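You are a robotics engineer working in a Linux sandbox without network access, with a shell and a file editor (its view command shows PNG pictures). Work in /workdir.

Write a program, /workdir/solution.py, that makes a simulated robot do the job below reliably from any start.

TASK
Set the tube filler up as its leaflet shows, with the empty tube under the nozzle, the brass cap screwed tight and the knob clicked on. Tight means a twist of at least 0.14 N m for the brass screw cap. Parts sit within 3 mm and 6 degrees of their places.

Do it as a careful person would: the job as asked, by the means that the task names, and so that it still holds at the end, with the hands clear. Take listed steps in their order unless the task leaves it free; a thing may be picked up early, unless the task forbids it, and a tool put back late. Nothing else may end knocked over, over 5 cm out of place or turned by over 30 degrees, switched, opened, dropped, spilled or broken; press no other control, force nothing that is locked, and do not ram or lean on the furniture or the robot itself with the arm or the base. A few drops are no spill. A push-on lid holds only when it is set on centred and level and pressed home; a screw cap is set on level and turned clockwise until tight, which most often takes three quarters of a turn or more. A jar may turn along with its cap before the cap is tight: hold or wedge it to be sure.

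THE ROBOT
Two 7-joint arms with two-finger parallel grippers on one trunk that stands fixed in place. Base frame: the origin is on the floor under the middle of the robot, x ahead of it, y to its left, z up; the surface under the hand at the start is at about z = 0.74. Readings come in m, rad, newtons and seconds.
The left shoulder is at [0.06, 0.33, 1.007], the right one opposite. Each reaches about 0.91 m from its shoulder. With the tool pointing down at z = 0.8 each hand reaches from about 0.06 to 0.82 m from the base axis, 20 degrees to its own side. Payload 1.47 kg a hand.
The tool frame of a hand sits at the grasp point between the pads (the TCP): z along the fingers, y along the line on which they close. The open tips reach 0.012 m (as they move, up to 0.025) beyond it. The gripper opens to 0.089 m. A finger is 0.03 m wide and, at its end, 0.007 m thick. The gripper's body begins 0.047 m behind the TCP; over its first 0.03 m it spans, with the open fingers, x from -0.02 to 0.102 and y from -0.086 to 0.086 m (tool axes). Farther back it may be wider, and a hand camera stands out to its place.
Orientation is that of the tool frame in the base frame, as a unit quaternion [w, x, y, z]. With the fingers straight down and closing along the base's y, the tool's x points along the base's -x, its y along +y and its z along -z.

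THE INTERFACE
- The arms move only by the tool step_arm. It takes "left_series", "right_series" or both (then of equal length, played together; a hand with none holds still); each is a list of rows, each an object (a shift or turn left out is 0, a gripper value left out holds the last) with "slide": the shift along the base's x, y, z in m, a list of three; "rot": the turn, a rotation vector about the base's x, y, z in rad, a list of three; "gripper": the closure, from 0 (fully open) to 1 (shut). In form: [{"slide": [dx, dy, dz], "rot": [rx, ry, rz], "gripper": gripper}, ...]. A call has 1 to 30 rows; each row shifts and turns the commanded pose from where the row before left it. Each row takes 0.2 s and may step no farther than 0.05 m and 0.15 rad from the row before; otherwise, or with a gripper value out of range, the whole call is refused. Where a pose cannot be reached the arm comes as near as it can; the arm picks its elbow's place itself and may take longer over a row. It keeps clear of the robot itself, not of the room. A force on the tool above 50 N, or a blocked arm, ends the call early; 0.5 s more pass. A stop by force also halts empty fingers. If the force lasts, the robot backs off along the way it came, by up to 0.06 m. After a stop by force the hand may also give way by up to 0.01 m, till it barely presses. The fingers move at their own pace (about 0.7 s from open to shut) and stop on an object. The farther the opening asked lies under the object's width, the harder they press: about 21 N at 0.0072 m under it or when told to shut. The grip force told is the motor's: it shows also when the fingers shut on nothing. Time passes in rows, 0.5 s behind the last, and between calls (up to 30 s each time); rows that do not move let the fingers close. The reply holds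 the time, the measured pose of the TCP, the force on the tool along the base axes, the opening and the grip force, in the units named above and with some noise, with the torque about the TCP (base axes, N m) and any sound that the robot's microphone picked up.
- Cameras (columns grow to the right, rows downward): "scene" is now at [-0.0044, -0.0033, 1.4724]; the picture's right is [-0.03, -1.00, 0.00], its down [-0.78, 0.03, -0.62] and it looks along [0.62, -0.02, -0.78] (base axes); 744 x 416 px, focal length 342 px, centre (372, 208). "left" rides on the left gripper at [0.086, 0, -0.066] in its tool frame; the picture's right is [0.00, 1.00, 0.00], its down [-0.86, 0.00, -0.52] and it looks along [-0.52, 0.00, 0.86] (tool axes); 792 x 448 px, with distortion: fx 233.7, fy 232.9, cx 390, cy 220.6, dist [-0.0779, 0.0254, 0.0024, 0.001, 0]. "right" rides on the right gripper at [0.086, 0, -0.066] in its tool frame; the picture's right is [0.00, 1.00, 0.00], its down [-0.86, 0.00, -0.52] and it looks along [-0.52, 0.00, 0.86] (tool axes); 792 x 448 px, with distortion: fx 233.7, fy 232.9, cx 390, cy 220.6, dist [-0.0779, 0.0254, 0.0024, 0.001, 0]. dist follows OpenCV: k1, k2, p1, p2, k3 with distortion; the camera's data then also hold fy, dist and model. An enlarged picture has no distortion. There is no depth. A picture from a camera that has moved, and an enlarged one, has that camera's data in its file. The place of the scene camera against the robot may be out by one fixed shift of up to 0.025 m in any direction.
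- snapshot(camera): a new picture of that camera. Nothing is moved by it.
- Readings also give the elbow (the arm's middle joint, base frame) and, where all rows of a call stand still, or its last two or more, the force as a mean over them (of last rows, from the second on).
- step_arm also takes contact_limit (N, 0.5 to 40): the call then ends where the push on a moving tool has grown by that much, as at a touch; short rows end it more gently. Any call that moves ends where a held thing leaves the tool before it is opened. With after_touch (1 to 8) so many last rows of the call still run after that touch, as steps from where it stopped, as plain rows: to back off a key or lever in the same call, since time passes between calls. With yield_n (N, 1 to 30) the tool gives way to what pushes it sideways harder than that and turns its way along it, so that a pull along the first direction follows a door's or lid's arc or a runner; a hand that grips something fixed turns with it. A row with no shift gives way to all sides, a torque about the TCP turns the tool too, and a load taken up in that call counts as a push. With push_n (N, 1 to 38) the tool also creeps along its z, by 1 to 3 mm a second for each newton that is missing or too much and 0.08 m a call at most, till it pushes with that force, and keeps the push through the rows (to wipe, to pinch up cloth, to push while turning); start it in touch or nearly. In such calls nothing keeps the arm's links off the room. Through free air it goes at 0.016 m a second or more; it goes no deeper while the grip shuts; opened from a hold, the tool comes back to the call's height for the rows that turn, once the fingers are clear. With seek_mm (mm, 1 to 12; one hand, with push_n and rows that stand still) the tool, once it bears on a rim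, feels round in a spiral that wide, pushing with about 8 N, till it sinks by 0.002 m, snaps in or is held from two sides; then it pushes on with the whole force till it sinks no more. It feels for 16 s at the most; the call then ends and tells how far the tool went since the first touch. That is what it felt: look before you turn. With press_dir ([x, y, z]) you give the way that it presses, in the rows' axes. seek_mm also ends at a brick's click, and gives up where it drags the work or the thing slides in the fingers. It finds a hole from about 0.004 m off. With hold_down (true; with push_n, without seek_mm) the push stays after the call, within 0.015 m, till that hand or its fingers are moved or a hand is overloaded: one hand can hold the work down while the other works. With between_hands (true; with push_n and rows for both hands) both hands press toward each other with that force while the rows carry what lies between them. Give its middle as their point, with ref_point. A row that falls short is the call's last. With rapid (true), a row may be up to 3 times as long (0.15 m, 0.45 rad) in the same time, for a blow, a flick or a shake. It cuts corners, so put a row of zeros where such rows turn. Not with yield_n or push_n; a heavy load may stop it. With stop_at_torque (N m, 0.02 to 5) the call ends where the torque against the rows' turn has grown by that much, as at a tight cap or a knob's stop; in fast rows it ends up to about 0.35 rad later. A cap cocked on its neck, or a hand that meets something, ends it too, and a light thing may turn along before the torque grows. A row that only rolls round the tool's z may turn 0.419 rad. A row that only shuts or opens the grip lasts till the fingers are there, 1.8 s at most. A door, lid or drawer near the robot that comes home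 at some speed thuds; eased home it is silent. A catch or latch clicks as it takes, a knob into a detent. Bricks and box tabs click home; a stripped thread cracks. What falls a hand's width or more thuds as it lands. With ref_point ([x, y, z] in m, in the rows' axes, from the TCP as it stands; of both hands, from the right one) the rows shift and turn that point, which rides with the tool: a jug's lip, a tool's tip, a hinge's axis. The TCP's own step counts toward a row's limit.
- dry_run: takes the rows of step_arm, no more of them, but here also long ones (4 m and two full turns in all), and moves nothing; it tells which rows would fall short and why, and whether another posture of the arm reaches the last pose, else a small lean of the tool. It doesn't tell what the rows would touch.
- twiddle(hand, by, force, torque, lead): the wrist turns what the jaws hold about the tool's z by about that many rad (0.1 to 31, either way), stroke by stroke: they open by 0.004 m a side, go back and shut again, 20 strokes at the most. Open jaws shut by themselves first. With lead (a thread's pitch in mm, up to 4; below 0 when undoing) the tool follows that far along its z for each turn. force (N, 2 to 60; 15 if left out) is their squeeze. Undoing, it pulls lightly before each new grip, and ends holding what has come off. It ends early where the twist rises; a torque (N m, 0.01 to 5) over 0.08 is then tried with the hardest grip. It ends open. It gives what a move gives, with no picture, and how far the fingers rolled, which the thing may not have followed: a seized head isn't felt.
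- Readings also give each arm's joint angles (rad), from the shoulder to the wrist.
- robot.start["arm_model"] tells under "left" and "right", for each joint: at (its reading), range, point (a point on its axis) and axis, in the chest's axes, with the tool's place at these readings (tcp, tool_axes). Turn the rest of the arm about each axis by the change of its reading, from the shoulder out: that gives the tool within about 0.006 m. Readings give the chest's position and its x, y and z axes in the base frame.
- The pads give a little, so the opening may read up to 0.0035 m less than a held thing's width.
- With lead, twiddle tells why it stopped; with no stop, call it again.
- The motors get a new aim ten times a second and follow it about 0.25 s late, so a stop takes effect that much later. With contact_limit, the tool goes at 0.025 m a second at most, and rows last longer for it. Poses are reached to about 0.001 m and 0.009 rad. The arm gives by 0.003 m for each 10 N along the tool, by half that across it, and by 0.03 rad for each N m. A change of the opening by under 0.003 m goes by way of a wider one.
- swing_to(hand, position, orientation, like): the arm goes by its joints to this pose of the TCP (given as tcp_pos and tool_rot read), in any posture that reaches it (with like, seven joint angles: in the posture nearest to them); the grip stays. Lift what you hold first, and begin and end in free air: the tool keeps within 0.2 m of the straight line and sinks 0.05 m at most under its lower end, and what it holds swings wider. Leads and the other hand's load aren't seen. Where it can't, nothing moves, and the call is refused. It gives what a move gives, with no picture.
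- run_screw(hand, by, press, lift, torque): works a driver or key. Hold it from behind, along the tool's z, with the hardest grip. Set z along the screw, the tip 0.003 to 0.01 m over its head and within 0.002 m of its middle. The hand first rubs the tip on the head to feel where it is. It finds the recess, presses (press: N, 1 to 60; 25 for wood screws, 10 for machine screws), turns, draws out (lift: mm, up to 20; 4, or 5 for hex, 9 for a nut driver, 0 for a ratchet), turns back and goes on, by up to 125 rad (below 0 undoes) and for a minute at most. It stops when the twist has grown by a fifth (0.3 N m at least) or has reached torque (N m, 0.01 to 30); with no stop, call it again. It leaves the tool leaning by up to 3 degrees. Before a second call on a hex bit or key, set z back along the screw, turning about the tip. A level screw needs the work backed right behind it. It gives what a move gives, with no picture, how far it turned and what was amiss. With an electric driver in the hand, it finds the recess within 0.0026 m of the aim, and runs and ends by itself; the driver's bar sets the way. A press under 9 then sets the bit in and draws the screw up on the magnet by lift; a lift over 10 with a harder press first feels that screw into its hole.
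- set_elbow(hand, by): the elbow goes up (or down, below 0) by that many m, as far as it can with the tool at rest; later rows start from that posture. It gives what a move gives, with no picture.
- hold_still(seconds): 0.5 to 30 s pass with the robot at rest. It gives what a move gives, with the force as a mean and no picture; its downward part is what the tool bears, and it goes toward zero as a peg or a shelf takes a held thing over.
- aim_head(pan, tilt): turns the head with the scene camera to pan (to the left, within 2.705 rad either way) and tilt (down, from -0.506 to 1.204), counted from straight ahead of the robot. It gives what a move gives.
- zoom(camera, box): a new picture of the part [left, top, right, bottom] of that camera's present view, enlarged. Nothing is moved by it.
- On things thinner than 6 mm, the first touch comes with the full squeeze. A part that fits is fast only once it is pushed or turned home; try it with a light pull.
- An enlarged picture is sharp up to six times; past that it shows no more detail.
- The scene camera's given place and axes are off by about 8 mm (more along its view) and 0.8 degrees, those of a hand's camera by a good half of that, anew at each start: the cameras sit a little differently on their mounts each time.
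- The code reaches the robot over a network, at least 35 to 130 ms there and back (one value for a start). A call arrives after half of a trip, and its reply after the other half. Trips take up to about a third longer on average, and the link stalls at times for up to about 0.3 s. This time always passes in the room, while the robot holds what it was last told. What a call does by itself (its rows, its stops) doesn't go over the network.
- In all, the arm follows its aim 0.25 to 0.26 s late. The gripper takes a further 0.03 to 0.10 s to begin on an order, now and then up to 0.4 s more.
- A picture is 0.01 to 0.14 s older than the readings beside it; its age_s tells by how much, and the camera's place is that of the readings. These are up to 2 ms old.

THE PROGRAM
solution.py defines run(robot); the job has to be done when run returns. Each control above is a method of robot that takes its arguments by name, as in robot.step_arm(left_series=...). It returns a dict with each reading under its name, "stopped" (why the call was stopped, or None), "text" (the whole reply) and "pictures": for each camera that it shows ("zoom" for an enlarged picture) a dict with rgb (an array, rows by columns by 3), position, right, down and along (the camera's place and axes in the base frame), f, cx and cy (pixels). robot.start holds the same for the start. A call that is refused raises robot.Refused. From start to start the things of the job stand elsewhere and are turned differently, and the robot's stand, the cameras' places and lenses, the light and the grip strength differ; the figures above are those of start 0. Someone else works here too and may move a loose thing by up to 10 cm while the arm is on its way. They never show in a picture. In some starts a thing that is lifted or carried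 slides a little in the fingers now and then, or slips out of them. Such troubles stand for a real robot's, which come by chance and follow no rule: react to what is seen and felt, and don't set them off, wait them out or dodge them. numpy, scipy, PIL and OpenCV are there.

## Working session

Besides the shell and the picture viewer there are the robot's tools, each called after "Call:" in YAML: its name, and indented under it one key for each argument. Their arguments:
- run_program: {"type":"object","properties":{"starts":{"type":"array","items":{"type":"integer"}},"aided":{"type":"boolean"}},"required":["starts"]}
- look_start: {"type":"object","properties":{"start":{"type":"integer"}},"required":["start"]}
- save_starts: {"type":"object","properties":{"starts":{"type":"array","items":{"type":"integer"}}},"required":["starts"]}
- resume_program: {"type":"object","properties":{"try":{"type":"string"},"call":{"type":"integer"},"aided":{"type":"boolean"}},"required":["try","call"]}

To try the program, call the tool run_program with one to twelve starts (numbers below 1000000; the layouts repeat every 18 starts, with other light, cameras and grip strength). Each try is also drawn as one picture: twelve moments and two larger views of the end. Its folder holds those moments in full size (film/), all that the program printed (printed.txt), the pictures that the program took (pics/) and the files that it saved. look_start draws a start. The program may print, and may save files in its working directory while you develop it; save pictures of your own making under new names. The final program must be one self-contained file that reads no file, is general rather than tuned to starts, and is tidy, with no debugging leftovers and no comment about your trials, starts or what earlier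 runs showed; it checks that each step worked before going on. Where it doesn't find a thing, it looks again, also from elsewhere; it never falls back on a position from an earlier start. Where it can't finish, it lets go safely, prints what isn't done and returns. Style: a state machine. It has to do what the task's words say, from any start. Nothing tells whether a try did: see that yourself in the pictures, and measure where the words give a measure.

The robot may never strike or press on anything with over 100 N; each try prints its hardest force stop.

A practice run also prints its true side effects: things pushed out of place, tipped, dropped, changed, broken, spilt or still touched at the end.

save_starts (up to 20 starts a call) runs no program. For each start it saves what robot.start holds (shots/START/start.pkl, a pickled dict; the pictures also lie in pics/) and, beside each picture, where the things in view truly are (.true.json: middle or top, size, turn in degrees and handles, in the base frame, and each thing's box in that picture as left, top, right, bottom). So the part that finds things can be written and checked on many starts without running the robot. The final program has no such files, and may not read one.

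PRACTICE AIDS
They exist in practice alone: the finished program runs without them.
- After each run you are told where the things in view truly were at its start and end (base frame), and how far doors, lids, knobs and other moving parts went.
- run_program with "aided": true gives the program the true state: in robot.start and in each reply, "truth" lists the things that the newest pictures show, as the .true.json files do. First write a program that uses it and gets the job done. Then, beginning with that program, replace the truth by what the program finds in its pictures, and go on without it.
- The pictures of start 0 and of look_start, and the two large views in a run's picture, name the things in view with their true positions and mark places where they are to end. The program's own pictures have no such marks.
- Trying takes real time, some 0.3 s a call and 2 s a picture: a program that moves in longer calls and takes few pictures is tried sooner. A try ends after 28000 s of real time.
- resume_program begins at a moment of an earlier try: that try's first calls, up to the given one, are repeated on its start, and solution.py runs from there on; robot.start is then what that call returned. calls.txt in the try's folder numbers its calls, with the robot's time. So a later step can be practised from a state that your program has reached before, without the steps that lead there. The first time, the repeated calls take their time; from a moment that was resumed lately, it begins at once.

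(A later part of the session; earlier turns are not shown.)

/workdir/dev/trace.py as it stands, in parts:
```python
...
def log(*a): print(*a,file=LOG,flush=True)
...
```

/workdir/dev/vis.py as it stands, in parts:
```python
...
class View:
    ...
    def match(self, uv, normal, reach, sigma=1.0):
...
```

```bash
cd /workdir && sed -n '/DROP brass nozzle/,/DROP steel barrel/p' runs/026_start40/log.txt | cut -c1-260 | head -150
```

```text
   DROP brass nozzle [550.31  51.31 899.09] tilt 1.6 az 13 13
      #234 507.8 step_arm l n16  [533.1   0.2 911.9] F [0.0, -0.2, 0.8] gap 0.0642 0.1 q [ 0.8  1.7 -0.4  1.1  2.4] ['heard: thud']
== recover brass nozzle #234 t=507.8 cpu=73
      #235 510.2 step_arm l n9  [532.9  -0.9 983.9] F [-0.3, -0.3, 0.0] gap 0.0642 0.1 q [ 0.8  1.5 -0.3  1.3  2.4] 
      #236 511.1 step_arm l n2  [ 532.4   -0.6 1020.1] F [0.5, -0.8, 0.0] gap 0.0642 0.0 q [ 0.8  1.4 -0.4  1.4  2.4] 
      #237 517.7 step_arm l n30  [ 322.4  507.2 1030.1] F [-0.5, -0.2, 0.3] gap 0.0642 0.1 q [ 0.1  2.4 -0.   1.3 -1.8] 
      #238 519.1 step_arm l n4  [ 280.1  519.4 1019. ] F [0.5, -0.1, 0.9] gap 0.0642 0.2 q [-0.1  2.5 -0.   1.3 -2.2] 
== choose brass nozzle #238 t=519.1 cpu=73
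== survey brass nozzle #238 t=519.1 cpu=73
== look_for brass nozzle #239 t=519.1 cpu=73
   changes [array([681.,  55.,   0.]), array([529., 285.,   0.]), array([619.,   1.,   0.]), array([585.,  41.,   0.]), array([584., -22.,   0.])]
   matches v042 []
== study brass nozzle #240 t=519.1 cpu=75
      #241 527.5 step_arm l n29  [ 670.1   62.6 1019.4] F [0.4, 0.7, -0.3] gap 0.0642 0.0 q [ 0.4  0.6 -0.3  1.7  1.3] 
      #242 529.6 step_arm l n8  [682.1  57.  847.7] F [0.5, -0.8, -0.2] gap 0.0642 0.0 q [ 0.4  1.1 -0.3  1.2  1.3] 
      #243 530.6 step_arm l n1  [682.6  57.1 848.1] F [0.2, 0.6, 0.5] gap 0.0888 0.0 q [ 0.4  1.1 -0.3  1.2  1.3] 
      #246 537.1 step_arm l n24  [680.5  53.6 847.6] F [0.1, 0.4, 0.6] gap 0.0888 0.0 q [ 0.7  1.1 -0.6  1.3 -0.9] 
   recognise ['v043', 'v044'] None None believed [680.81  54.87 740.  ] tilt 0.0 az 0
== look_for brass nozzle #248 t=538.1 cpu=79
== study brass nozzle #248 t=538.1 cpu=79
      #249 549.3 step_arm l n30  [583.4 196.9 843.9] F [-0.5, 0.4, 1.2] gap 0.0888 0.2 q [ 0.3  1.9 -0.3  0.9  1.5] 
      #250 552.4 step_arm l n13  [527.1 286.7 847.6] F [-1.2, 1.0, -0.2] gap 0.0888 0.1 q [ 0.1  2.2 -0.   0.8  2.5] 
      #253 560.1 step_arm l n30  [526.4 283.3 848.6] F [-0.3, -0.2, -0.1] gap 0.0888 0.0 q [ 0.4  2.2 -0.1  0.8 -0.6] 
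      #254 562.3 step_arm l n8  [527.1 282.7 848.7] F [0.5, 0.1, -0.2] gap 0.0888 0.0 q [ 0.5  2.2 -0.1  0.8 -1.4] 
   recognise ['v045', 'v046'] None None believed [528.61 285.33 740.  ] tilt 0.0 az 0
== look_for brass nozzle #256 t=563.4 cpu=81
== study brass nozzle #256 t=563.4 cpu=81
      #257 565.3 step_arm l n1  [525.8 282.3 878.5] F [-0.4, -0.4, 0.3] gap 0.0888 0.1 q [ 0.5  2.2 -0.1  0.9 -1.4] 
      #258 569.2 step_arm l n17  [621.9   1.1 879. ] F [-0.3, 0.1, 0.4] gap 0.0888 0.0 q [ 0.3  1.3 -0.2  1.2  0.6] 
      #259 570.2 step_arm l n2  [622.2   1.  847.8] F [0.0, 0.0, -0.1] gap 0.0888 0.0 q [ 0.3  1.3 -0.2  1.1  0.7] 
      #262 572.9 step_arm l n5  [622.3   0.4 908.7] F [1.1, 0.0, 0.3] gap 0.0888 0.0 q [ 0.3  1.2 -0.2  1.2  0.6] 
      #263 579.5 step_arm l n30  [617.8   2.7 908.1] F [-0.2, -0.2, -0.1] gap 0.0888 0.0 q [ 0.8  1.2 -0.6  1.3 -2.3] 
      #264 580.2 step_arm l n1  [617.5   2.5 908.3] F [-0.5, -0.1, 0.3] gap 0.0888 0.0 q [ 0.8  1.2 -0.6  1.3 -2.3] 
      #265 581.2 step_arm l n2  [617.9   0.9 848.2] F [0.3, 0.3, 1.5] gap 0.0888 0.1 q [ 0.8  1.3 -0.6  1.2 -2.3] 
   recognise ['v047', 'v048'] [0.82, 0.76] [615.98 -10.41 780.6 ] tilt 180.0 az 180 believed [619.34   0.79 740.  ] tilt 0.0 az 0
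== plan_grasp brass nozzle #267 t=582.2 cpu=84
== take brass nozzle #267 t=582.2 cpu=97
      #268 599.0 step_arm l n1  [617.4   1.8 846.6] F [0.1, -0.5, 0.0] gap 0.061 0.1 q [ 0.8  1.3 -0.6  1.2 -2.3] 
      #269 600.9 step_arm l n5  [617.   -0.2 937.7] F [0.0, 0.9, 0.2] gap 0.061 0.1 q [ 0.9  1.2 -0.6  1.4 -2.3] 
      #270 607.4 step_arm l n30  [612.7  -6.9 924.3] F [-0.2, 0.3, 0.0] gap 0.061 0.1 q [ 0.3  1.2 -0.2  1.3  0.6] 
      #271 609.2 step_arm l n6  [615.2  -8.7 936.5] F [0.2, 0.0, -0.3] gap 0.061 0.0 q [ 0.2  1.2 -0.2  1.3  1.2] 
      #272 611.0 step_arm l n6  [617.2 -11.2 838.4] F [0.7, 0.1, 0.2] gap 0.061 0.1 q [ 0.2  1.3 -0.2  1.1  1.2] 
      #273 614.1 step_arm l n13 {'contact_limit': 4} [615.9  -9.6 797.8] F [-0.8, -0.5, -0.8] gap 0.061 0.0 q [ 0.2  1.3 -0.2  1.   1.2] 
      #274 616.6 step_arm l n10 {'contact_limit': 4} [615.9 -10.3 769.4] F [0.2, -0.1, -0.1] gap 0.061 0.0 q [ 0.2  1.4 -0.2  0.9  1.2] 
   reached brass nozzle left kind ('left', np.float64(-3.14), np.float64(0.029), np.float64(0.005), 0, 0) lean 0.00 yaw -2.62 merit 6.0 [615.77 -10.37 780.6 ] tilt 180.0 az 180 0.78 held [  0.    -0.   -11.44]
      #277 619.0 step_arm l n1  [616.  -10.5 769.5] F [0.0, -1.4, 0.0] gap 0.0519 23.1 q [ 0.2  1.4 -0.2  0.9  1.2] 
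      #279 623.2 step_arm l n13 {'contact_limit': 15} [615.1 -10.3 808.5] F [-1.0, 0.3, -1.6] gap 0.0519 23.0 q [ 0.2  1.4 -0.2  1.   1.2] 
== carry brass nozzle #279 t=623.2 cpu=97
== put_aside brass nozzle #279 t=623.2 cpu=97
      #280 624.8 step_arm l n2  [614.7 -10.6 870.2] F [-0.4, 0.6, -2.3] gap 0.0519 23.2 q [ 0.2  1.3 -0.1  1.1  1.2] 
      #281 628.0 step_arm l n17  [626.1 267.9 809.9] F [0.0, 2.9, 0.0] gap 0.0428 0.2 q [ 0.   1.8 -0.   0.8  1.2] ['stopped in row 14 (left hand): the held thing left the tool; the commanded pose is now the']
!! TROUBLE the brass nozzle slipped out of the left hand
== recover brass nozzle #281 t=628.0 cpu=98
      #282 630.3 step_arm l n9  [625.4 262.7 880.4] F [0.5, 0.1, -0.8] gap 0.0428 0.1 q [ 0.1  1.8 -0.   1.   1.2] 
      #283 632.3 step_arm l n7  [ 626.4  263.3 1019.2] F [-0.2, 0.1, -0.1] gap 0.0428 0.0 q [ 0.1  1.5 -0.   1.3  1.2] 
      #284 638.1 step_arm l n26  [ 279.9  518.1 1021.1] F [0.6, -0.3, 0.0] gap 0.0428 0.1 q [-0.4  2.4 -0.3  1.4 -2. ] 
      #285 638.8 step_arm l n1  [ 280.3  520.5 1019.2] F [0.1, 0.4, -0.8] gap 0.0428 0.1 q [-0.4  2.4 -0.3  1.4 -2. ] 
      #286 640.2 swing_to l n0  [ 280.4  520.1 1020.5] F [0.2, 0.2, 0.8] gap 0.0428 0.1 q [-0.   2.5 -0.   1.3 -2.3] 
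== choose brass nozzle #286 t=640.2 cpu=98
== survey brass nozzle #286 t=640.2 cpu=98
== look_for brass nozzle #287 t=640.2 cpu=98
   changes [array([605., 176.,   0.]), array([529., 285.,   0.]), array([680.,  55.,   0.]), array([585.,  47.,   0.])]
   matches v051 [('[586.3 169.  752. ] tilt 0.0 az 0', 0.76), ('[596.66 174.02 740.  ] tilt 0.0 az 0', 0.75), ('[627.07 182.34 742.25] tilt 48.5 az -166', 0.63), ('[627.03 169.98 742.25] tilt 48.5 az 164', 0.62)]
== study brass nozzle #288 t=640.2 cpu=100
      #289 649.0 step_arm l n30  [ 555.6  282.9 1038.5] F [-0.1, -0.6, 0.6] gap 0.0428 0.0 q [ 0.9  1.8 -0.1  1.3  1.7] 
      #290 651.1 step_arm l n8  [ 584.3  171.6 1019. ] F [-0.6, 0.5, 1.0] gap 0.0428 0.0 q [ 0.9  1.6 -0.3  1.3  2.8] 
      #291 653.3 step_arm l n8  [585.5 171.  861.7] F [-0.4, -0.3, 0.0] gap 0.0428 0.1 q [ 0.8  1.9 -0.4  1.   2.9] 
      #292 654.4 step_arm l n1  [585.4 170.7 861.7] F [0.7, 0.3, -0.6] gap 0.0885 0.0 q [ 0.8  1.9 -0.4  1.   2.9] 
      #295 662.1 step_arm l n30  [580.1 168.1 849.2] F [0.1, -0.4, 0.1] gap 0.0885 0.1 q [ 1.3  1.8 -0.9  1.2  0.2] 
      #296 664.5 step_arm l n9  [586.4 167.5 861.6] F [0.2, 0.0, -0.2] gap 0.0885 0.1 q [ 1.4  1.8 -1.   1.3 -0.7] 
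   recognise ['v052', 'v053'] [0.81, 0.81] [614.46 177.46 780.6 ] tilt 180.0 az 180 believed [586.3 169.  752. ] tilt 0.0 az 0
== plan_grasp brass nozzle #298 t=665.5 cpu=103
== take brass nozzle #298 t=665.5 cpu=120
      #299 686.6 step_arm l n1  [586.4 167.5 861.6] F [-0.8, 0.0, -0.4] gap 0.0696 0.0 q [ 1.4  1.8 -1.   1.3 -0.7] 
      #300 688.5 step_arm l n6  [586.3 168.1 981.7] F [-0.4, -1.3, 0.2] gap 0.0696 0.0 q [ 1.5  1.6 -0.9  1.5 -0.7] 
      #301 695.1 step_arm l n30  [568.9 169.6 921.1] F [-0.4, -0.2, 0.3] gap 0.0696 0.0 q [ 1.1  1.9 -0.1  1.   1.5] 
      #302 697.2 step_arm l n7  [605.9 205.4 982. ] F [-0.1, 0.5, -0.4] gap 0.0696 0.0 q [1.2 1.9 0.2 0.9 1.8] 
      #303 699.1 step_arm l n7  [606.7 207.6 834.2] F [-1.1, 0.7, -0.3] gap 0.0696 0.0 q [1.  2.1 0.  0.5 1.8] 
      #304 699.9 step_arm l n1  [606.7 206.5 836.9] F [0.9, 0.1, -1.5] gap 0.0696 0.0 q [1.  2.1 0.  0.5 1.8] 
      #305 703.0 step_arm l n13 {'contact_limit': 4} [610.9 189.8 798.8] F [-0.6, -0.1, 0.9] gap 0.0696 0.1 q [ 0.9  2.  -0.   0.4  1.8] 
      #306 705.4 step_arm l n9 {'contact_limit': 4} [614.1 181.  773.2] F [0.2, -0.6, -0.2] gap 0.0696 0.1 q [ 0.8  2.  -0.   0.4  1.8] 
      #309 707.4 step_arm l n1 {'contact_limit': 4} [613.1 180.9 772.7] F [-1.6, -0.7, 0.4] gap 0.0696 0.0 q [ 0.8  2.  -0.   0.4  1.8] 
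   reached brass nozzle left kind ('left', np.float64(2.59), np.float64(0.029), np.float64(0.002), 0.008, 0) lean 0.55 yaw -1.31 merit -1.3 [614.17 176.51 780.6 ] tilt 180.0 az 180 0.51 held [-7.16 -0.   -4.16]
      #310 708.3 step_arm l n1  [613.1 181.1 772.6] F [-0.9, -0.4, -0.8] gap 0.0516 23.1 q [ 0.8  2.  -0.   0.4  1.8] 
      #312 712.5 step_arm l n13 {'contact_limit': 15} [613.7 180.7 812. ] F [0.0, -0.3, -1.7] gap 0.0516 23.9 q [0.9 2.  0.  0.5 1.8] 
== carry brass nozzle #312 t=712.5 cpu=120
== put_aside brass nozzle #312 t=712.5 cpu=120
      #313 714.1 step_arm l n1  [613.4 180.6 815. ] F [0.3, -0.3, -2.6] gap 0.0516 23.1 q [0.9 2.  0.  0.5 1.8] 
      #314 718.0 step_arm l n18  [578.5 356.2 805.4] F [0.2, -1.1, -1.0] gap 0.0429 0.1 q [ 0.3  1.6 -0.9  1.6  2.5] ['stopped in row 18 (left hand): the held thing left the tool; the commanded pose is now the']
!! TROUBLE the brass nozzle slipped out of the left hand
== recover brass nozzle #314 t=718.0 cpu=121
      #315 720.4 step_arm l n9  [590.9 320.3 858.2] F [-0.6, -0.8, -0.1] gap 0.0429 0.0 q [ 0.3  1.4 -0.8  1.7  2.4] 
      #316 722.6 step_arm l n8  [ 590.7  321.3 1021.4] F [-0.6, 0.2, 0.5] gap 0.0429 0.2 q [ 0.3  1.2 -0.8  1.9  2.2] 
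      #317 729.2 step_arm l n30  [ 338.   515.7 1039.3] F [0.5, 0.3, -0.5] gap 0.0429 0.0 q [ 0.1  2.2 -0.2  1.5 -1.3] 
      #318 731.5 step_arm l n9  [ 279.3  519.8 1018.7] F [-0.8, 1.1, -0.3] gap 0.0429 0.1 q [-0.2  2.5 -0.1  1.3 -2.1] 
      #319 732.5 swing_to l n0  [ 280.3  519.6 1020.1] F [0.4, 0.5, -0.2] gap 0.0429 0.0 q [-0.1  2.5 -0.   1.3 -2.2] 
== choose brass nozzle #319 t=732.5 cpu=121
== survey brass nozzle #319 t=732.5 cpu=121
== look_for brass nozzle #320 t=732.5 cpu=121
   changes [array([529., 336.,   0.]), array([680.,  55.,   0.]), array([585.,  45.,   0.])]
   matches v056 [('[528.29 345.04 740.  ] tilt 0.0 az 0', 0.75), ('[528.31 345.2  740.  ] tilt 0.0 az 0', 0.75), ('[545.23 370.34 742.25] tilt 48.5 az -118', 0.66), ('[545.71 370.46 742.25] tilt 48.5 az -119', 0.66)]
== study brass nozzle #321 t=732.5 cpu=123
      #322 738.1 step_arm l n14  [ 517.2  333.6 1020.1] F [0.8, 0.5, 0.8] gap 0.0429 0.0 q [ 0.3  2.   0.   1.3 -2.4] 
      #323 740.0 step_arm l n7  [514.  332.5 873.2] F [-0.2, -0.9, 0.7] gap 0.0429 0.0 q [ 0.3  2.2 -0.   0.8 -2.3] 
      #324 741.2 step_arm l n1  [513.7 331.9 873.3] F [-0.2, -0.3, -0.4] gap 0.0888 0.1 q [ 0.3  2.2 -0.   0.8 -2.3] 
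      #327 748.9 step_arm l n30  [525.9 356.9 874. ] F [0.6, -0.6, -0.1] gap 0.0888 0.1 q [ 0.1  2.2 -0.   0.8  0.7] 
      #328 751.0 step_arm l n8  [528.7 364.5 873.3] F [0.1, -0.3, 0.1] gap 0.0888 0.0 q [ 0.   2.2 -0.   0.8  1.5] 
   recognise ['v057', 'v058'] [0.79, 0.91] [544.64 355.62 780.6 ] tilt 180.0 az 180 believed [528.29 345.04 740.  ] tilt 0.0 az 0
== plan_grasp brass nozzle #330 t=752.1 cpu=126
== take brass nozzle #330 t=752.1 cpu=144
      #331 774.4 step_arm r n1  [ 279.7 -519.7 1019.9] F [1.0, 0.0, -0.7] gap 0.0698 0.2 q [-0.   2.5 -0.   1.3 -2.2] 
      #332 776.4 step_arm l n7  [ 528.7  364.9 1020.4] F [0.0, -0.3, -0.3] gap 0.0888 0.0 q [0.  1.9 0.  1.2 1.5] 
      #333 783.0 step_arm l n30  [ 280.3  519.  1020. ] F [-0.7, 0.0, 0.8] gap 0.0888 0.1 q [-0.5  2.4 -0.4  1.4 -1.9] 
      #334 783.8 step_arm l n1  [ 279.6  518.8 1020.1] F [0.7, -0.6, -0.3] gap 0.0888 0.0 q [-0.5  2.4 -0.4  1.4 -1.9] 
      #335 785.3 swing_to l n0  [ 280.   519.5 1020.2] F [0.9, 0.0, 1.1] gap 0.0888 0.0 q [-0.   2.5 -0.   1.3 -2.3] 
      #336 792.2 step_arm r n30  [ 643.5   33.8 1068.2] F [-0.3, 0.0, -0.1] gap 0.0698 0.1 q [ 0.5  1.5  0.7  0.8 -1.6] 
      #337 795.1 step_arm r n11  [ 544.3  302.8 1019.6] F [0.0, 0.2, 0.9] gap 0.0698 0.1 q [ 0.6  1.2  0.7  0.5 -1.4] 
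      #338 797.5 step_arm r n9  [544.5 300.4 812.5] F [-0.1, 0.4, 0.1] gap 0.0698 0.2 q [ 0.7  1.2  0.8  0.3 -1.8] 
      #339 800.4 step_arm r n12 {'contact_limit': 4} [545.2 326.2 786. ] F [-0.6, 0.9, 0.8] gap 0.0698 0.0 q [ 0.7  1.1  0.8  0.3 -1.7] 
      #340 802.8 step_arm r n9 {'contact_limit': 4} [544.9 344.9 765.9] F [0.8, -0.1, 0.2] gap 0.0698 0.1 q [ 0.6  0.9  0.7  0.4 -1.7] 
      #343 804.7 step_arm r n1 {'contact_limit': 4} [544.1 344.5 767. ] F [-0.3, 0.1, 0.1] gap 0.0698 0.0 q [ 0.6  0.9  0.7  0.4 -1.7] 
   reached brass nozzle right kind ('right', np.float64(-2.09), np.float64(0.029), np.float64(0.005), -0.008, 0) lean 1.05 yaw -1.57 merit -7.3 [544.88 355.55 780.6 ] tilt 180.0 az 180 0.83 held [17.16 -0.    3.13]
      #344 805.7 step_arm r n1  [544.1 344.6 768.3] F [0.2, 0.7, 0.5] gap 0.0517 23.3 q [ 0.6  0.9  0.7  0.4 -1.7] 
      #346 809.5 step_arm r n13 {'contact_limit': 15} [544.5 344.5 800.1] F [0.2, 0.7, -0.6] gap 0.0425 0.1 q [ 0.6  1.   0.7  0.4 -1.7] ['stopped in row 12 (right hand): the held thing left the tool; the commanded pose is now th']
!! TROUBLE the brass nozzle slipped out of the right hand
== recover brass nozzle #346 t=809.5 cpu=145
      #347 811.9 step_arm r n9  [544.  300.3 845.5] F [-1.4, -0.4, -0.1] gap 0.0425 0.1 q [ 0.7  1.3  0.8  0.3 -1.7] 
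      #348 814.1 step_arm r n8  [ 545.3  300.2 1020.3] F [0.0, 0.5, -0.3] gap 0.0425 0.0 q [ 0.6  1.3  0.7  0.5 -1.4] 
      #349 820.7 step_arm r n30  [ 457.6 -435.4 1043. ] F [0.2, 0.5, -1.1] gap 0.0425 0.0 q [ 0.   2.2  0.1  1.1 -2.1] 
      #350 823.0 step_arm r n9  [ 278.9 -518.7 1020.9] F [0.8, 0.7, -0.4] gap 0.0425 0.1 q [-0.2  2.5 -0.1  1.3 -2.2] 
== choose brass nozzle #350 t=823.0 cpu=145
== survey brass nozzle #350 t=823.0 cpu=145
== look_for brass nozzle #351 t=823.0 cpu=145
   changes [array([526., 335.,   0.]), array([680.,  55.,   0.]), array([585.,  48.,   0.])]
   matches v061 [('[523.67 346.44 740.  ] tilt 0.0 az 0', 0.76), ('[525.31 343.91 740.  ] tilt 0.0 az 0', 0.76), ('[542.02 369.21 742.25] tilt 48.5 az -119', 0.67), ('[542.15 369.47 742.25] tilt 48.5 az -119', 0.67)]
== study brass nozzle #352 t=823.0 cpu=147
      #353 828.6 step_arm l n14  [ 511.2  333.6 1020.1] F [0.9, 0.1, 0.1] gap 0.0888 0.1 q [ 0.2  2.   0.   1.2 -2.4] 
      #354 830.5 step_arm l n7  [511.1 336.4 873.2] F [-0.1, 0.4, 0.7] gap 0.0888 0.1 q [ 0.2  2.3 -0.   0.8 -2.4] 
      #355 831.5 step_arm l n1  [510.6 332.9 873.1] F [-0.1, -0.7, 0.2] gap 0.0888 0.0 q [ 0.2  2.3 -0.   0.8 -2.4] 
      #358 839.2 step_arm l n30  [521.6 356.7 874.6] F [0.1, 0.6, -0.3] gap 0.0888 0.0 q [0.1 2.2 0.  0.8 0.7] 
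      #359 841.3 step_arm l n8  [524.  364.5 874.7] F [-0.3, 0.1, 0.3] gap 0.0888 0.1 q [ 0.   2.2 -0.   0.8  1.5] 
   recognise ['v062', 'v063'] [0.81, 0.89] [541.52 354.45 780.6 ] tilt 180.0 az 180 believed [523.67 346.44 740.  ] tilt 0.0 az 0
== plan_grasp brass nozzle #361 t=842.4 cpu=150
== take brass nozzle #361 t=842.4 cpu=171
      #362 867.4 step_arm l n1  [524.  364.4 874.7] F [0.3, 0.0, -1.2] gap 0.07 0.0 q [ 0.   2.2 -0.   0.8  1.5] 
      #363 874.1 step_arm l n30  [503.1 392.3 875.1] F [-0.5, -0.3, 0.1] gap 0.07 0.1 q [-0.   2.5  1.5  1.  -2.5] 
      #364 875.6 step_arm l n5  [503.2 393.  810.8] F [-0.3, 0.2, -0.4] gap 0.07 0.1 q [ 0.1  2.5  1.6  1.  -2.7] 
      #365 878.6 step_arm l n12 {'contact_limit': 4} [520.9 375.1 786.5] F [-0.4, 0.9, -1.1] gap 0.07 0.0 q [ 0.1  2.4  1.7  0.9 -2.7] 
      #366 880.9 step_arm l n9 {'contact_limit': 4} [534.4 362.7 766.7] F [-0.4, -0.3, -0.4] gap 0.07 0.1 q [ 0.1  2.4  1.7  0.9 -2.8] 
   reached brass nozzle left kind ('left', np.float64(-2.09), np.float64(0.029), np.float64(0.005), -0.008, 0) lean 1.05 yaw 2.36 merit -10.1 [541.99 354.86 780.6 ] tilt 180.0 az 180 0.92 held [17.16  0.    3.13]
```

```bash
cd /workdir && cat > /tmp/bite.py <<'EOF'
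import glob,re,collections
T=collections.defaultdict(lambda:[0,0,[]])
for f in sorted(glob.glob('runs/0*/log.txt')):
    if f<'runs/019': continue
    L=open(f).read().split('\n'); cur=None
    for i,l in enumerate(L):
        m=re.match(r"   reached (.*) (left|right) kind \((.*)\) lean ([\d.]+).*tilt ([\d.]+)",l)
        if m:
            k=[float(x) for x in re.findall(r'(-?\d+\.?\d*(?:e-?\d+)?)',m.group(3).replace('float64',''))]
            if len(k)>=4: cur=(m.group(1),round(float(m.group(5))/10)*10,round(k[1]*1000),round(k[2]*1000),abs(round(k[3]*1000))),f[5:-8],round(k[0],1); T[cur[0]][0]+=1
            else: cur=None
        elif 'DROP' in l: cur=None
        elif 'TROUBLE' in l and 'slipped' in l and cur:
            T[cur[0]][1]+=1; T[cur[0]][2].append((cur[1],cur[2])); cur=None
for k in sorted(T): print(k,T[k])
EOF
python3 /tmp/bite.py; grep -c 'kind ()' runs/026_start38/log.txt; grep -h 'sight' runs/02[56]_start*/log.txt | grep -o 'slid \[[^]]*\]' | awk '{gsub(/[\[\]]/,""); if ($4>1.5||$4<-1.5||$2>1.5||$2<-1.5) print}' | head -60
```

```text
('brass nozzle', 0, 29, 10, 0) [1, 0, []]
('brass nozzle', 30, 10, -8, 0) [1, 1, [('019_start21', 0.7)]]
('brass nozzle', 30, 29, 10, 0) [1, 0, []]
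('brass nozzle', 50, 10, -8, 0) [1, 0, []]
('brass nozzle', 90, 10, 0, 0) [3, 0, []]
('brass nozzle', 90, 29, 10, 0) [4, 0, []]
('brass nozzle', 160, 2, 0, 0) [1, 0, []]
('brass nozzle', 180, 5, -8, 0) [3, 0, []]
('brass nozzle', 180, 5, 8, 0) [2, 0, []]
('brass nozzle', 180, 29, 2, 8) [2, 1, [('026_start40', 2.6)]]
('brass nozzle', 180, 29, 5, 0) [1, 1, [('026_start40', -3.1)]]
('brass nozzle', 180, 29, 5, 8) [5, 2, [('026_start40', -2.1), ('026_start40', -2.1)]]
('brass screw cap', 0, 5, 0, 0) [6, 1, [('025_start32', 0.0)]]
('brass screw cap', 0, 8, 5, 0) [2, 0, []]
('brass screw cap', 90, 8, 5, 0) [2, 1, [('026_start38', 1.0)]]
('brass screw cap', 180, 8, 2, 0) [1, 1, [('026_start38', 2.9)]]
('brass screw cap', 180, 8, 2, 8) [4, 1, [('026_start38', 3.0)]]
('brass screw cap', 180, 8, 5, 8) [1, 0, []]
('empty tube', 0, 62, 13, 0) [1, 0, []]
('empty tube', 90, 0, -8, 0) [1, 0, []]
('empty tube', 90, 0, 0, 0) [7, 1, [('024_start28', 1.6)]]
('empty tube', 90, 5, -8, 0) [4, 0, []]
('empty tube', 90, 62, 0, 0) [2, 0, []]
('empty tube', 90, 62, 5, 8) [2, 0, []]
('palm knob', 0, 11, -8, 0) [1, 0, []]
('palm knob', 0, 16, 11, 0) [1, 0, []]
('palm knob', 60, 11, 0, 0) [1, 0, []]
('palm knob', 60, 11, 8, 0) [1, 0, []]
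('palm knob', 60, 16, 11, 0) [1, 0, []]
('palm knob', 90, 11, 0, 0) [1, 0, []]
('palm knob', 90, 16, 11, 0) [1, 0, []]
('palm knob', 170, 16, 5, 8) [1, 0, []]
('piston', 0, 13, 0, 0) [3, 0, []]
('piston', 0, 70, 13, 0) [2, 0, []]
('piston', 100, 0, 8, 0) [1, 0, []]
('piston', 100, 5, 0, 0) [1, 0, []]
('piston', 100, 70, 0, 8) [1, 0, []]
('piston', 100, 70, 5, 0) [1, 0, []]
('steel barrel', 0, 12, 0, 0) [2, 0, []]
('steel barrel', 0, 36, 12, 0) [2, 2, [('026_start39', 0.0), ('026_start39', 0.0)]]
('steel barrel', 90, 12, -8, 0) [1, 0, []]
('steel barrel', 90, 12, 0, 0) [2, 0, []]
('steel barrel', 90, 36, 5, 0) [1, 1, [('026_start40', -1.3)]]
('steel barrel', 90, 36, 12, 0) [2, 0, []]
('steel barrel', 90, 36, 12, 8) [4, 2, [('026_start39', -0.7), ('026_start40', -1.3)]]
('tube socket', 0, 11, 0, 0) [4, 0, []]
('tube socket', 0, 29, 11, 0) [3, 0, []]
('tube socket', 70, 2, 8, 0) [1, 0, []]
('tube socket', 90, 2, -8, 0) [1, 0, []]
('tube socket', 90, 2, 0, 0) [1, 0, []]
('tube socket', 90, 2, 8, 0) [1, 0, []]
('tube socket', 90, 6, -8, 0) [2, 0, []]
('tube socket', 90, 6, 0, 0) [2, 0, []]
('tube socket', 90, 12, 2, 8) [1, 0, []]
('tube socket', 90, 29, 2, 0) [2, 0, []]
('tube socket', 90, 29, 2, 8) [1, 1, [('026_start38', -0.7)]]
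('tube socket', 90, 29, 6, 0) [1, 0, []]
('tube socket', 90, 29, 11, 0) [11, 0, []]
('yoke', 0, 2, 0, 1571) [3, 0, []]
('yoke', 0, 4, 2, 0) [3, 0, []]
('yoke', 0, 4, 10, 0) [2, 0, []]
('yoke', 0, 10, 0, 1571) [1, 0, []]
10
slid -2.5  -0.35  2.13
slid  12.97   0.3  -12.49
slid  13.04   0.28 -12.58
slid -2.91  0.48 -2.07
slid -3.33  0.43 -2.07
slid -4.07  0.42 -2.07
slid -4.07  0.42 -2.07
slid -4.07  0.42 -2.07
slid -4.07  0.42 -2.07
slid -4.07  0.42 -2.07
slid -4.07  0.42 -2.07
slid -4.07  0.42 -2.07
slid -4.07  0.42 -2.07
slid -4.07  0.42 -2.07
slid -4.07  0.42 -2.07
slid -4.07  0.42 -2.07
slid -4.07  0.42 -2.07
slid -4.07  0.42 -2.07
slid -4.07  0.42 -2.07
slid   0.82   0.46 -61.11
slid  4.54  0.1  24.09
slid  3.04  0.08 23.56
slid  3.04  0.08 23.56
slid  3.04  0.08 23.56
slid  3.04  0.08 23.56
slid  3.04  0.08 23.56
slid  6.38  0.18 18.43
slid 10.82  0.64 14.16
slid 10.85  0.71 14.16
slid 10.86  0.71 14.16
slid 33.76  0.79  6.57
slid 33.76  0.93  6.57
slid 33.69  0.92  6.57
slid 33.66  0.99  6.57
slid 33.7   0.85  6.57
slid 33.69  0.86  6.57
slid 33.67  0.98  6.57
slid 33.65  0.98  6.57
slid 33.67  0.92  6.57
slid 33.44  0.82  6.51
slid 32.79  0.83  6.42
slid 30.69  0.31 35.32
slid 30.52  0.38 35.27
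slid 30.49  0.36 35.27
slid 30.91  0.29 35.27
slid 30.89  0.48 35.27
slid 30.9   0.5  35.27
slid 30.11  0.38 36.39
slid 30.05  0.38 36.39
slid 30.84  0.33 35.15
slid 30.84  0.24 35.15
slid 30.66  0.28 35.58
slid 30.66  0.22 35.58
slid 29.53  0.25 35.58
slid 29.51  0.23 35.58
slid 30.21  0.23 34.64
slid 30.19  0.22 34.64
slid 30.17  0.17 34.64
slid 30.21  0.12 34.64
slid 30.19  0.07 34.64
```

```bash
cd /workdir && sed -n '/DROP steel barrel/,/DROP piston/p' runs/026_start39/log.txt | cut -c1-250 | grep -E -B3 'TROUBLE|reached|recognise' | grep -v '^--' | head -90
```

```text
      #457 1063.3 step_arm r n1  [646.6 -83.8 901.8] F [0.4, 0.0, 0.8] gap 0.0887 0.1 q [ 0.3  1.3 -0.2  1.2 -2.6] 
      #460 1065.2 step_arm r n1  [646.3 -83.  905.1] F [0.5, -0.5, 0.4] gap 0.0887 0.0 q [ 0.4  1.3 -0.2  1.2 -2.6] 
      #461 1070.6 step_arm r n24  [687.8 -68.7 903.7] F [0.1, 0.2, -0.4] gap 0.0887 0.0 q [-0.   1.3  0.   1.  -0.4] 
   recognise ['v078', 'v079'] [0.67, 0.55] [676.49 -80.21 740.  ] tilt 0.0 az 0 believed [681.27 -84.02 802.  ] tilt 180.0 az 180
      #468 1090.5 step_arm r n13 {'contact_limit': 4} [676.3 -80.7 816.9] F [-0.6, 0.1, 0.1] gap 0.0639 0.1 q [-0.4  1.3  0.3  1.1  1.3] 
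      #469 1093.0 step_arm r n10 {'contact_limit': 4} [676.1 -80.8 786.9] F [0.9, 0.0, -0.6] gap 0.0639 0.1 q [-0.3  1.3  0.3  1.   1.3] 
      #472 1095.0 step_arm r n1 {'contact_limit': 4} [676.6 -79.9 787.1] F [0.6, -1.3, -0.1] gap 0.0639 0.0 q [-0.3  1.3  0.3  1.   1.3] 
   reached steel barrel right kind ('right', np.float64(0.0), np.float64(0.036000000000000004), np.float64(0.012), 0, 0) lean 0.00 yaw 2.09 merit 25.2 [677.11 -80.51 740.  ] tilt 0.0 az 0 0.75 held [ 0.   0.  47.4]
      #475 1100.2 step_arm r n13 {'contact_limit': 15} [677.3 -80.5 827.2] F [0.2, -0.2, -2.8] gap 0.0461 25.1 q [-0.3  1.2  0.3  1.1  1.3] 
== carry steel barrel #475 t=1100.2 cpu=224
      #476 1103.1 step_arm r n11  [600.3  76.1 947.7] F [-1.4, 1.4, 0.2] gap 0.0367 0.1 q [-0.3  0.9  0.2  1.4  1.4] ['heard: thud', 'stopped in row 11 (right hand): the held thing left the tool; the commanded pose is now th']
!! TROUBLE the steel barrel slipped out of the right hand
      #488 1132.9 step_arm r n2  [603.6 -31.3 901.2] F [0.3, -0.5, 0.1] gap 0.0882 0.1 q [ 0.5  2.  -0.4  0.4 -1.5] 
      #489 1139.6 step_arm r n30  [661.4 -63.9 895. ] F [-0.4, 0.8, 0.4] gap 0.0882 0.0 q [-0.1  1.4  0.   1.   1.1] 
      #490 1142.2 step_arm r n10  [657.4 -54.  902. ] F [0.6, -0.2, -0.5] gap 0.0882 0.0 q [-0.2  1.2  0.1  1.2  1.9] 
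   recognise ['v083', 'v084'] [0.77, 0.7] [653.31 -19.44 740.  ] tilt 0.0 az 180 believed [656.48 -21.25 802.  ] tilt 180.0 az 180
      #500 1168.2 step_arm l n13 {'contact_limit': 4} [653.3 -21.  816.1] F [-0.8, 0.2, -0.1] gap 0.0629 0.0 q [ 0.4  1.1 -0.4  1.2 -1.1] 
      #501 1170.8 step_arm l n10 {'contact_limit': 4} [653.8 -18.4 787.9] F [0.0, 0.3, 0.4] gap 0.0629 0.1 q [ 0.4  1.1 -0.4  1.1 -1.1] 
      #504 1172.8 step_arm l n1 {'contact_limit': 4} [653.4 -18.9 787.5] F [-0.3, 0.1, 0.7] gap 0.0629 0.1 q [ 0.4  1.1 -0.4  1.1 -1.1] 
   reached steel barrel left kind ('left', np.float64(0.0), np.float64(0.036000000000000004), np.float64(0.012), 0, 0) lean 0.00 yaw 1.31 merit 25.1 [653.45 -19.48 740.  ] tilt 0.0 az 180 0.74 held [ 0.   0.  47.4]
== carry steel barrel #507 t=1178.2 cpu=231
      #508 1179.1 step_arm l n1  [653.3 -19.2 832.8] F [0.1, -0.2, -2.2] gap 0.0463 24.2 q [ 0.4  1.  -0.4  1.2 -1.1] 
      #509 1181.4 step_arm l n10  [609.6  47.9 957.4] F [0.3, 1.7, 1.5] gap 0.0368 0.2 q [ 0.5  1.4 -0.3  1.3 -1. ] ['stopped in row 9 (left hand): the held thing left the tool; the commanded pose is now the ']
!! TROUBLE the steel barrel slipped out of the left hand
      #519 1204.4 step_arm r n1  [ 571.6 -127.3  893.2] F [-0.5, 0.3, -0.4] gap 0.0882 0.0 q [ 0.9  2.  -0.4  0.8  1.4] 
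      #520 1210.9 step_arm r n30  [550.7 -85.6 893.3] F [-0.1, -1.0, 0.3] gap 0.0882 0.0 q [ 1.3  1.8 -0.8  1.3 -1.3] 
      #521 1211.7 step_arm r n1  [549.6 -85.5 893.3] F [0.4, -0.4, 0.1] gap 0.0882 0.0 q [ 1.3  1.8 -0.8  1.3 -1.4] 
   recognise ['v088', 'v089'] [0.78, 0.73] [ 603.58 -102.28  763.  ] tilt 90.0 az -179 believed [ 605.08 -107.96  763.  ] tilt 90.0 az -180
      #527 1234.1 step_arm r n7  [524.8 -92.4 826.1] F [-0.1, -0.1, 0.2] gap 0.0638 0.0 q [ 0.9  2.4 -1.9  0.9  2. ] 
      #528 1237.0 step_arm r n12 {'contact_limit': 4} [547.4 -97.4 795.7] F [-0.3, -0.2, -0.3] gap 0.0638 0.0 q [ 0.9  2.3 -2.   1.   2.1] 
      #529 1239.4 step_arm r n9 {'contact_limit': 4} [563.6 -99.8 775.6] F [0.2, 0.0, -1.1] gap 0.0638 0.0 q [ 0.8  2.2 -2.1  1.   2.1] 
   reached steel barrel right kind ('right', np.float64(-0.67), np.float64(0.036000000000000004), np.float64(0.012), -0.008, 0) lean 0.93 yaw -2.80 merit -1.9 [ 603.6  -102.01  763.  ] tilt 90.0 az -179 0.73 held [14.38 -0.   39.6 ]
      #532 1241.8 step_arm r n1  [563.6 -99.7 775.8] F [-1.0, 0.1, -0.3] gap 0.0457 25.4 q [ 0.8  2.2 -2.1  1.   2.1] 
      #534 1245.6 step_arm r n13 {'contact_limit': 15} [563.3 -99.4 807.3] F [-0.5, -0.2, -0.7] gap 0.0366 0.0 q [ 0.8  2.3 -2.   0.9  2. ] ['stopped in row 12 (right hand): the held thing left the tool; the commanded pose is now th']
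!! TROUBLE the steel barrel slipped out of the right hand
      #548 1279.2 step_arm r n30  [ 544.4 -111.3  893.7] F [-0.2, -0.4, 0.1] gap 0.0886 0.0 q [ 1.3  1.9 -0.8  1.2 -2.2] 
      #549 1279.9 step_arm r n1  [ 543.2 -110.6  893.4] F [0.0, 0.7, 0.3] gap 0.0886 0.1 q [ 1.3  1.9 -0.8  1.2 -2.2] 
      #550 1280.7 step_arm r n1  [ 542.4 -113.2  894. ] F [0.6, -0.8, 0.1] gap 0.0886 0.0 q [ 1.3  1.9 -0.8  1.2 -2.2] 
   recognise ['v093', 'v094'] [0.74, 0.74] [ 604.39 -104.14  763.  ] tilt 90.0 az -174 believed [ 606.19 -110.13  763.  ] tilt 90.0 az -176
      #557 1299.2 step_arm r n6  [523.6 -99.  825.5] F [-0.7, -0.7, 0.4] gap 0.0639 0.1 q [ 0.8  2.4 -2.   0.8  2.1] 
      #558 1302.1 step_arm r n12 {'contact_limit': 4} [ 549.2 -104.9  796.1] F [0.1, 0.3, 0.1] gap 0.0639 0.1 q [ 0.8  2.3 -2.1  0.8  2.1] 
      #559 1304.5 step_arm r n9 {'contact_limit': 4} [ 564.1 -104.1  775.5] F [0.9, 0.3, 0.3] gap 0.0639 0.0 q [ 0.7  2.3 -2.2  0.9  2.1] 
   reached steel barrel right kind ('right', np.float64(-0.67), np.float64(0.036000000000000004), np.float64(0.012), -0.008, 0) lean 0.93 yaw -2.74 merit -1.0 [ 604.17 -103.97  763.  ] tilt 90.0 az -175 0.71 held [14.38 -0.   39.6 ]
== take piston #586 t=1358.1 cpu=261
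      #587 1361.6 step_arm l n13 {'contact_limit': 4} [713.4  44.1 848.9] F [0.8, 0.7, 0.7] gap 0.0299 0.2 q [ 0.3  1.  -0.3  1.1  0.9] 
      #588 1364.0 step_arm l n9 {'contact_limit': 4} [715.1  46.2 822.2] F [0.7, 0.3, 0.5] gap 0.0299 0.0 q [ 0.3  1.1 -0.4  1.   0.9] 
   reached piston left kind () lean 0.15 yaw -2.88 merit 11.7 [717.57  46.27 740.  ] tilt 0.0 az 0 0.75 held [-10.46   0.    81.28]
```

```bash
cd /workdir && cat > /tmp/seq.py <<'EOF'
import glob,re,collections
for f in sorted(glob.glob('runs/0*/log.txt')):
    if f<'runs/014': continue
    L=open(f).read().split('\n'); out=[]
    for i,l in enumerate(L):
        m=re.match(r"   reached (.*) (left|right) kind",l)
        if m: out.append(m.group(1).split()[-1][:3])
        elif 'DROP' in l and out: out[-1]+='(d)'
        elif 'TROUBLE' in l and 'slipped' in l and out: out[-1]=out[-1].upper()+'!'
    print(f[5:-8],' '.join(out))
EOF
python3 /tmp/seq.py
```

```text
014_start1 SOC! soc SOC! soc tub yok noz bar pis pis cap bar cap kno
014_start2 soc tub YOK! yok noz bar pis cap bar cap kno
014_start4 soc tub yok noz bar pis cap bar cap kno
014_start5 soc tub yok noz bar pis pis cap bar cap kno
014_start6 soc tub yok noz bar pis cap bar cap kno
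014_start7 soc tub yok yok noz noz noz noz noz noz
014_start8 soc tub yok noz bar pis cap bar bar bar cap bar cap bar cap bar cap bar cap bar cap bar cap bar cap
014_start9 soc tub yok noz bar PIS! PIS! pis cap bar cap kno
015_start12 soc tub YOK! yok noz bar pis cap bar cap kno
015_start7 soc tub yok noz bar pis cap bar cap kno
016_start10 soc tub yok noz noz bar PIS! PIS! pis pis cap bar cap kno
016_start11 soc tub yok noz noz bar pis cap bar cap kno
016_start13 soc tub yok noz bar pis cap bar cap kno KNO!
016_start14 soc tub yok noz bar pis cap bar cap kno
016_start15 SOC! SOC! soc soc tub yok noz bar pis cap bar cap kno
016_start16 soc tub yok noz bar pis cap bar cap kno
016_start17 soc tub yok noz bar pis cap bar cap kno
016_start8 soc tub yok yok noz bar pis cap bar cap kno
019_start13 soc tub yok noz bar pis CAP! cap bar cap kno
019_start18 soc tub yok noz BAR! bar pis cap bar cap kno
019_start19 soc tub yok noz bar pis cap bar cap kno
019_start20 soc tub yok noz bar pis cap bar cap kno
019_start21 soc tub yok NOZ! noz bar pis cap bar cap kno
019_start22 soc tub yok noz bar pis cap bar cap kno
019_start23 soc tub yok noz bar pis cap bar cap kno
019_start24 SOC! soc tub yok noz bar pis cap bar cap kno
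019_start25 soc tub yok noz bar pis cap bar cap kno
019_start26 soc tub yok noz bar pis CAP! cap bar cap kno
020_start27 soc(d) soc tub(d)
020_start28 soc(d) soc soc tub(d)
020_start29 soc(d) soc tub(d) tub yok(d) yok noz(d) noz noz bar(d) bar bar pis(d) pis pis pis cap(d) cap bar cap kno(d) kno
020_start30 soc(d) soc tub(d)
022_start27 tub
023_start28 
024_start28 yok TUB! tub tub
025_start31 soc(d) soc soc tub(d) tub tub yok(d) yok noz(d) noz noz noz bar(d) bar pis(d) pis cap(d) cap bar cap kno(d) kno kno
025_start32 soc(d) soc tub(d) yok tub tub yok(d) yok noz(d) noz noz noz noz bar(d) bar pis(d) pis cap(d) CAP! cap bar cap kno(d) kno
025_start33 soc(d) soc tub(d) tub tub tub
025_start34 soc(d) yok soc soc tub(d)
026_start35 soc(d) soc tub(d)
026_start36 soc(d) soc soc soc soc soc soc soc soc soc soc soc
026_start37 soc(d) soc soc tub(d) tub yok(d) yok NOZ! noz(d) noz noz noz bar(d)
026_start38 soc(d) soc SOC! soc tub(d) YOK! tub tub yok yok noz(d) noz noz bar(d) bar pis(d) pis cap(d) CAP! CAP! cap cap cap CAP! cap cap bar cap kno(d) kno
026_start39 soc(d) soc tub(d) tub yok(d) yok noz(d) noz noz bar(d) BAR! BAR! BAR! bar pis(d) pis cap(d) cap bar cap kno(d) kno kno
026_start40 soc(d) soc tub(d) tub yok(d) yok noz(d) NOZ! NOZ! NOZ! NOZ! noz bar(d) BAR! BAR! bar bar pis(d) pis pis cap(d) cap bar cap kno(d) kno
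```

```bash
cd /workdir && ls runs/026_start38 | grep -v -E '^(v[0-9]|state_)'; cat runs/026_start38/printed.txt | head -30; grep -rl "was dropped" runs/*/*.txt 2>/dev/null | head
```

```text
calls.txt
film
film.png
log.txt
pics
printed.txt
solution.py
carry: the tube socket slipped out of the right hand
carry: the tube socket slipped out of the left hand
carry: the empty tube slipped out of the left hand
put_aside: the yoke slipped out of the left hand
carry: the yoke slipped out of the left hand
carry: the brass nozzle slipped out of the right hand
carry: the steel barrel slipped out of the right hand
take: the steel barrel is not between the fingers
carry: the piston slipped out of the right hand
carry: the brass screw cap slipped out of the right hand
take: the brass screw cap slipped out of the left hand
put_aside: the brass screw cap slipped out of the left hand
take: the brass screw cap slipped out of the right hand
carry: the palm knob slipped out of the right hand
Done: all parts are fitted, the cap is tight and the knob is clicked on.
```

```bash
cd /workdir && grep -v '^      #' runs/026_start37/log.txt | sed -n '/DROP steel barrel/,$p' | cut -c1-230 | head -70
```

```text
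   DROP steel barrel [ 624.17 -154.95  889.15] tilt 7.7 az -80 10
== recover steel barrel #424 t=959.3 cpu=173
== choose steel barrel #428 t=971.2 cpu=173
== survey steel barrel #428 t=971.2 cpu=173
== look_for steel barrel #429 t=971.2 cpu=173
   changes [array([ 507., -307.,    0.])]
   matches v071 []
== study steel barrel #430 t=971.2 cpu=176
   recognise ['v072', 'v073'] None None believed [ 507.23 -306.62  740.  ] tilt 0.0 az 0
== look_for steel barrel #440 t=998.5 cpu=208
   matches v074 []
   matches v075 [('[687.63  -5.11 763.  ] tilt 90.0 az 10', 0.43), ('[748.77   5.17 763.  ] tilt 90.0 az -170', 0.43), ('[690.85 -22.71 763.  ] tilt 90.0 az 13', 0.41)]
== study steel barrel #449 t=1055.1 cpu=228
   recognise ['v076', 'v077'] None None believed [687.63  -5.11 763.  ] tilt 90.0 az 10
== look_for steel barrel #457 t=1077.7 cpu=268
   matches v078 [('[709.7   16.18 775.  ] tilt 90.0 az -147', 0.39)]
== study steel barrel #464 t=1126.5 cpu=279
   recognise ['v079', 'v080'] None None believed [709.7   16.18 775.  ] tilt 90.0 az -147
== look_for steel barrel #473 t=1156.7 cpu=312
   matches v081 []
   matches v082 []
   matches v083 []
   matches v084 []
   matches v085 []
   matches v086 []
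   matches v087 []
   matches v088 []
   matches v089 []
   matches v090 []
   matches v091 []
   matches v092 []
   matches v093 []
   matches v094 []
   matches v095 []
   matches v096 []
!! TROUBLE the steel barrel is nowhere to be seen
== recover steel barrel #576 t=1540.2 cpu=403
== choose steel barrel #580 t=1559.1 cpu=403
== survey steel barrel #580 t=1559.1 cpu=403
== look_for steel barrel #581 t=1559.1 cpu=404
   changes [array([ 508., -306.,    0.])]
   matches v098 []
== study steel barrel #582 t=1559.1 cpu=406
   recognise ['v099', 'v100'] None None believed [ 507.66 -305.77  740.  ] tilt 0.0 az 0
== look_for steel barrel #591 t=1583.9 cpu=425
   matches v101 []
   matches v102 [('[690.95 -21.26 763.  ] tilt 90.0 az 10', 0.41), ('[752.01 -10.49 763.  ] tilt 90.0 az -170', 0.41)]
== study steel barrel #600 t=1623.8 cpu=437
   recognise ['v103', 'v104'] None None believed [690.95 -21.26 763.  ] tilt 90.0 az 10
== look_for steel barrel #611 t=1656.0 cpu=464
   matches v105 []
   matches v106 []
   matches v107 []
   matches v108 []
   matches v109 []
   matches v110 []
   matches v111 []
   matches v112 []
   matches v113 []
   matches v114 []
   matches v115 []
   matches v116 []
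   matches v117 []
   matches v118 []
   matches v119 []
   matches v120 []
   matches v121 [('[251.59 447.4  763.  ] tilt 90.0 az -180', 0.38)]
== study steel barrel #718 t=2064.4 cpu=569
   recognise ['v122', 'v123'] None None believed [251.59 447.4  763.  ] tilt 90.0 az -180
== look_for steel barrel #726 t=2089.2 cpu=597
```

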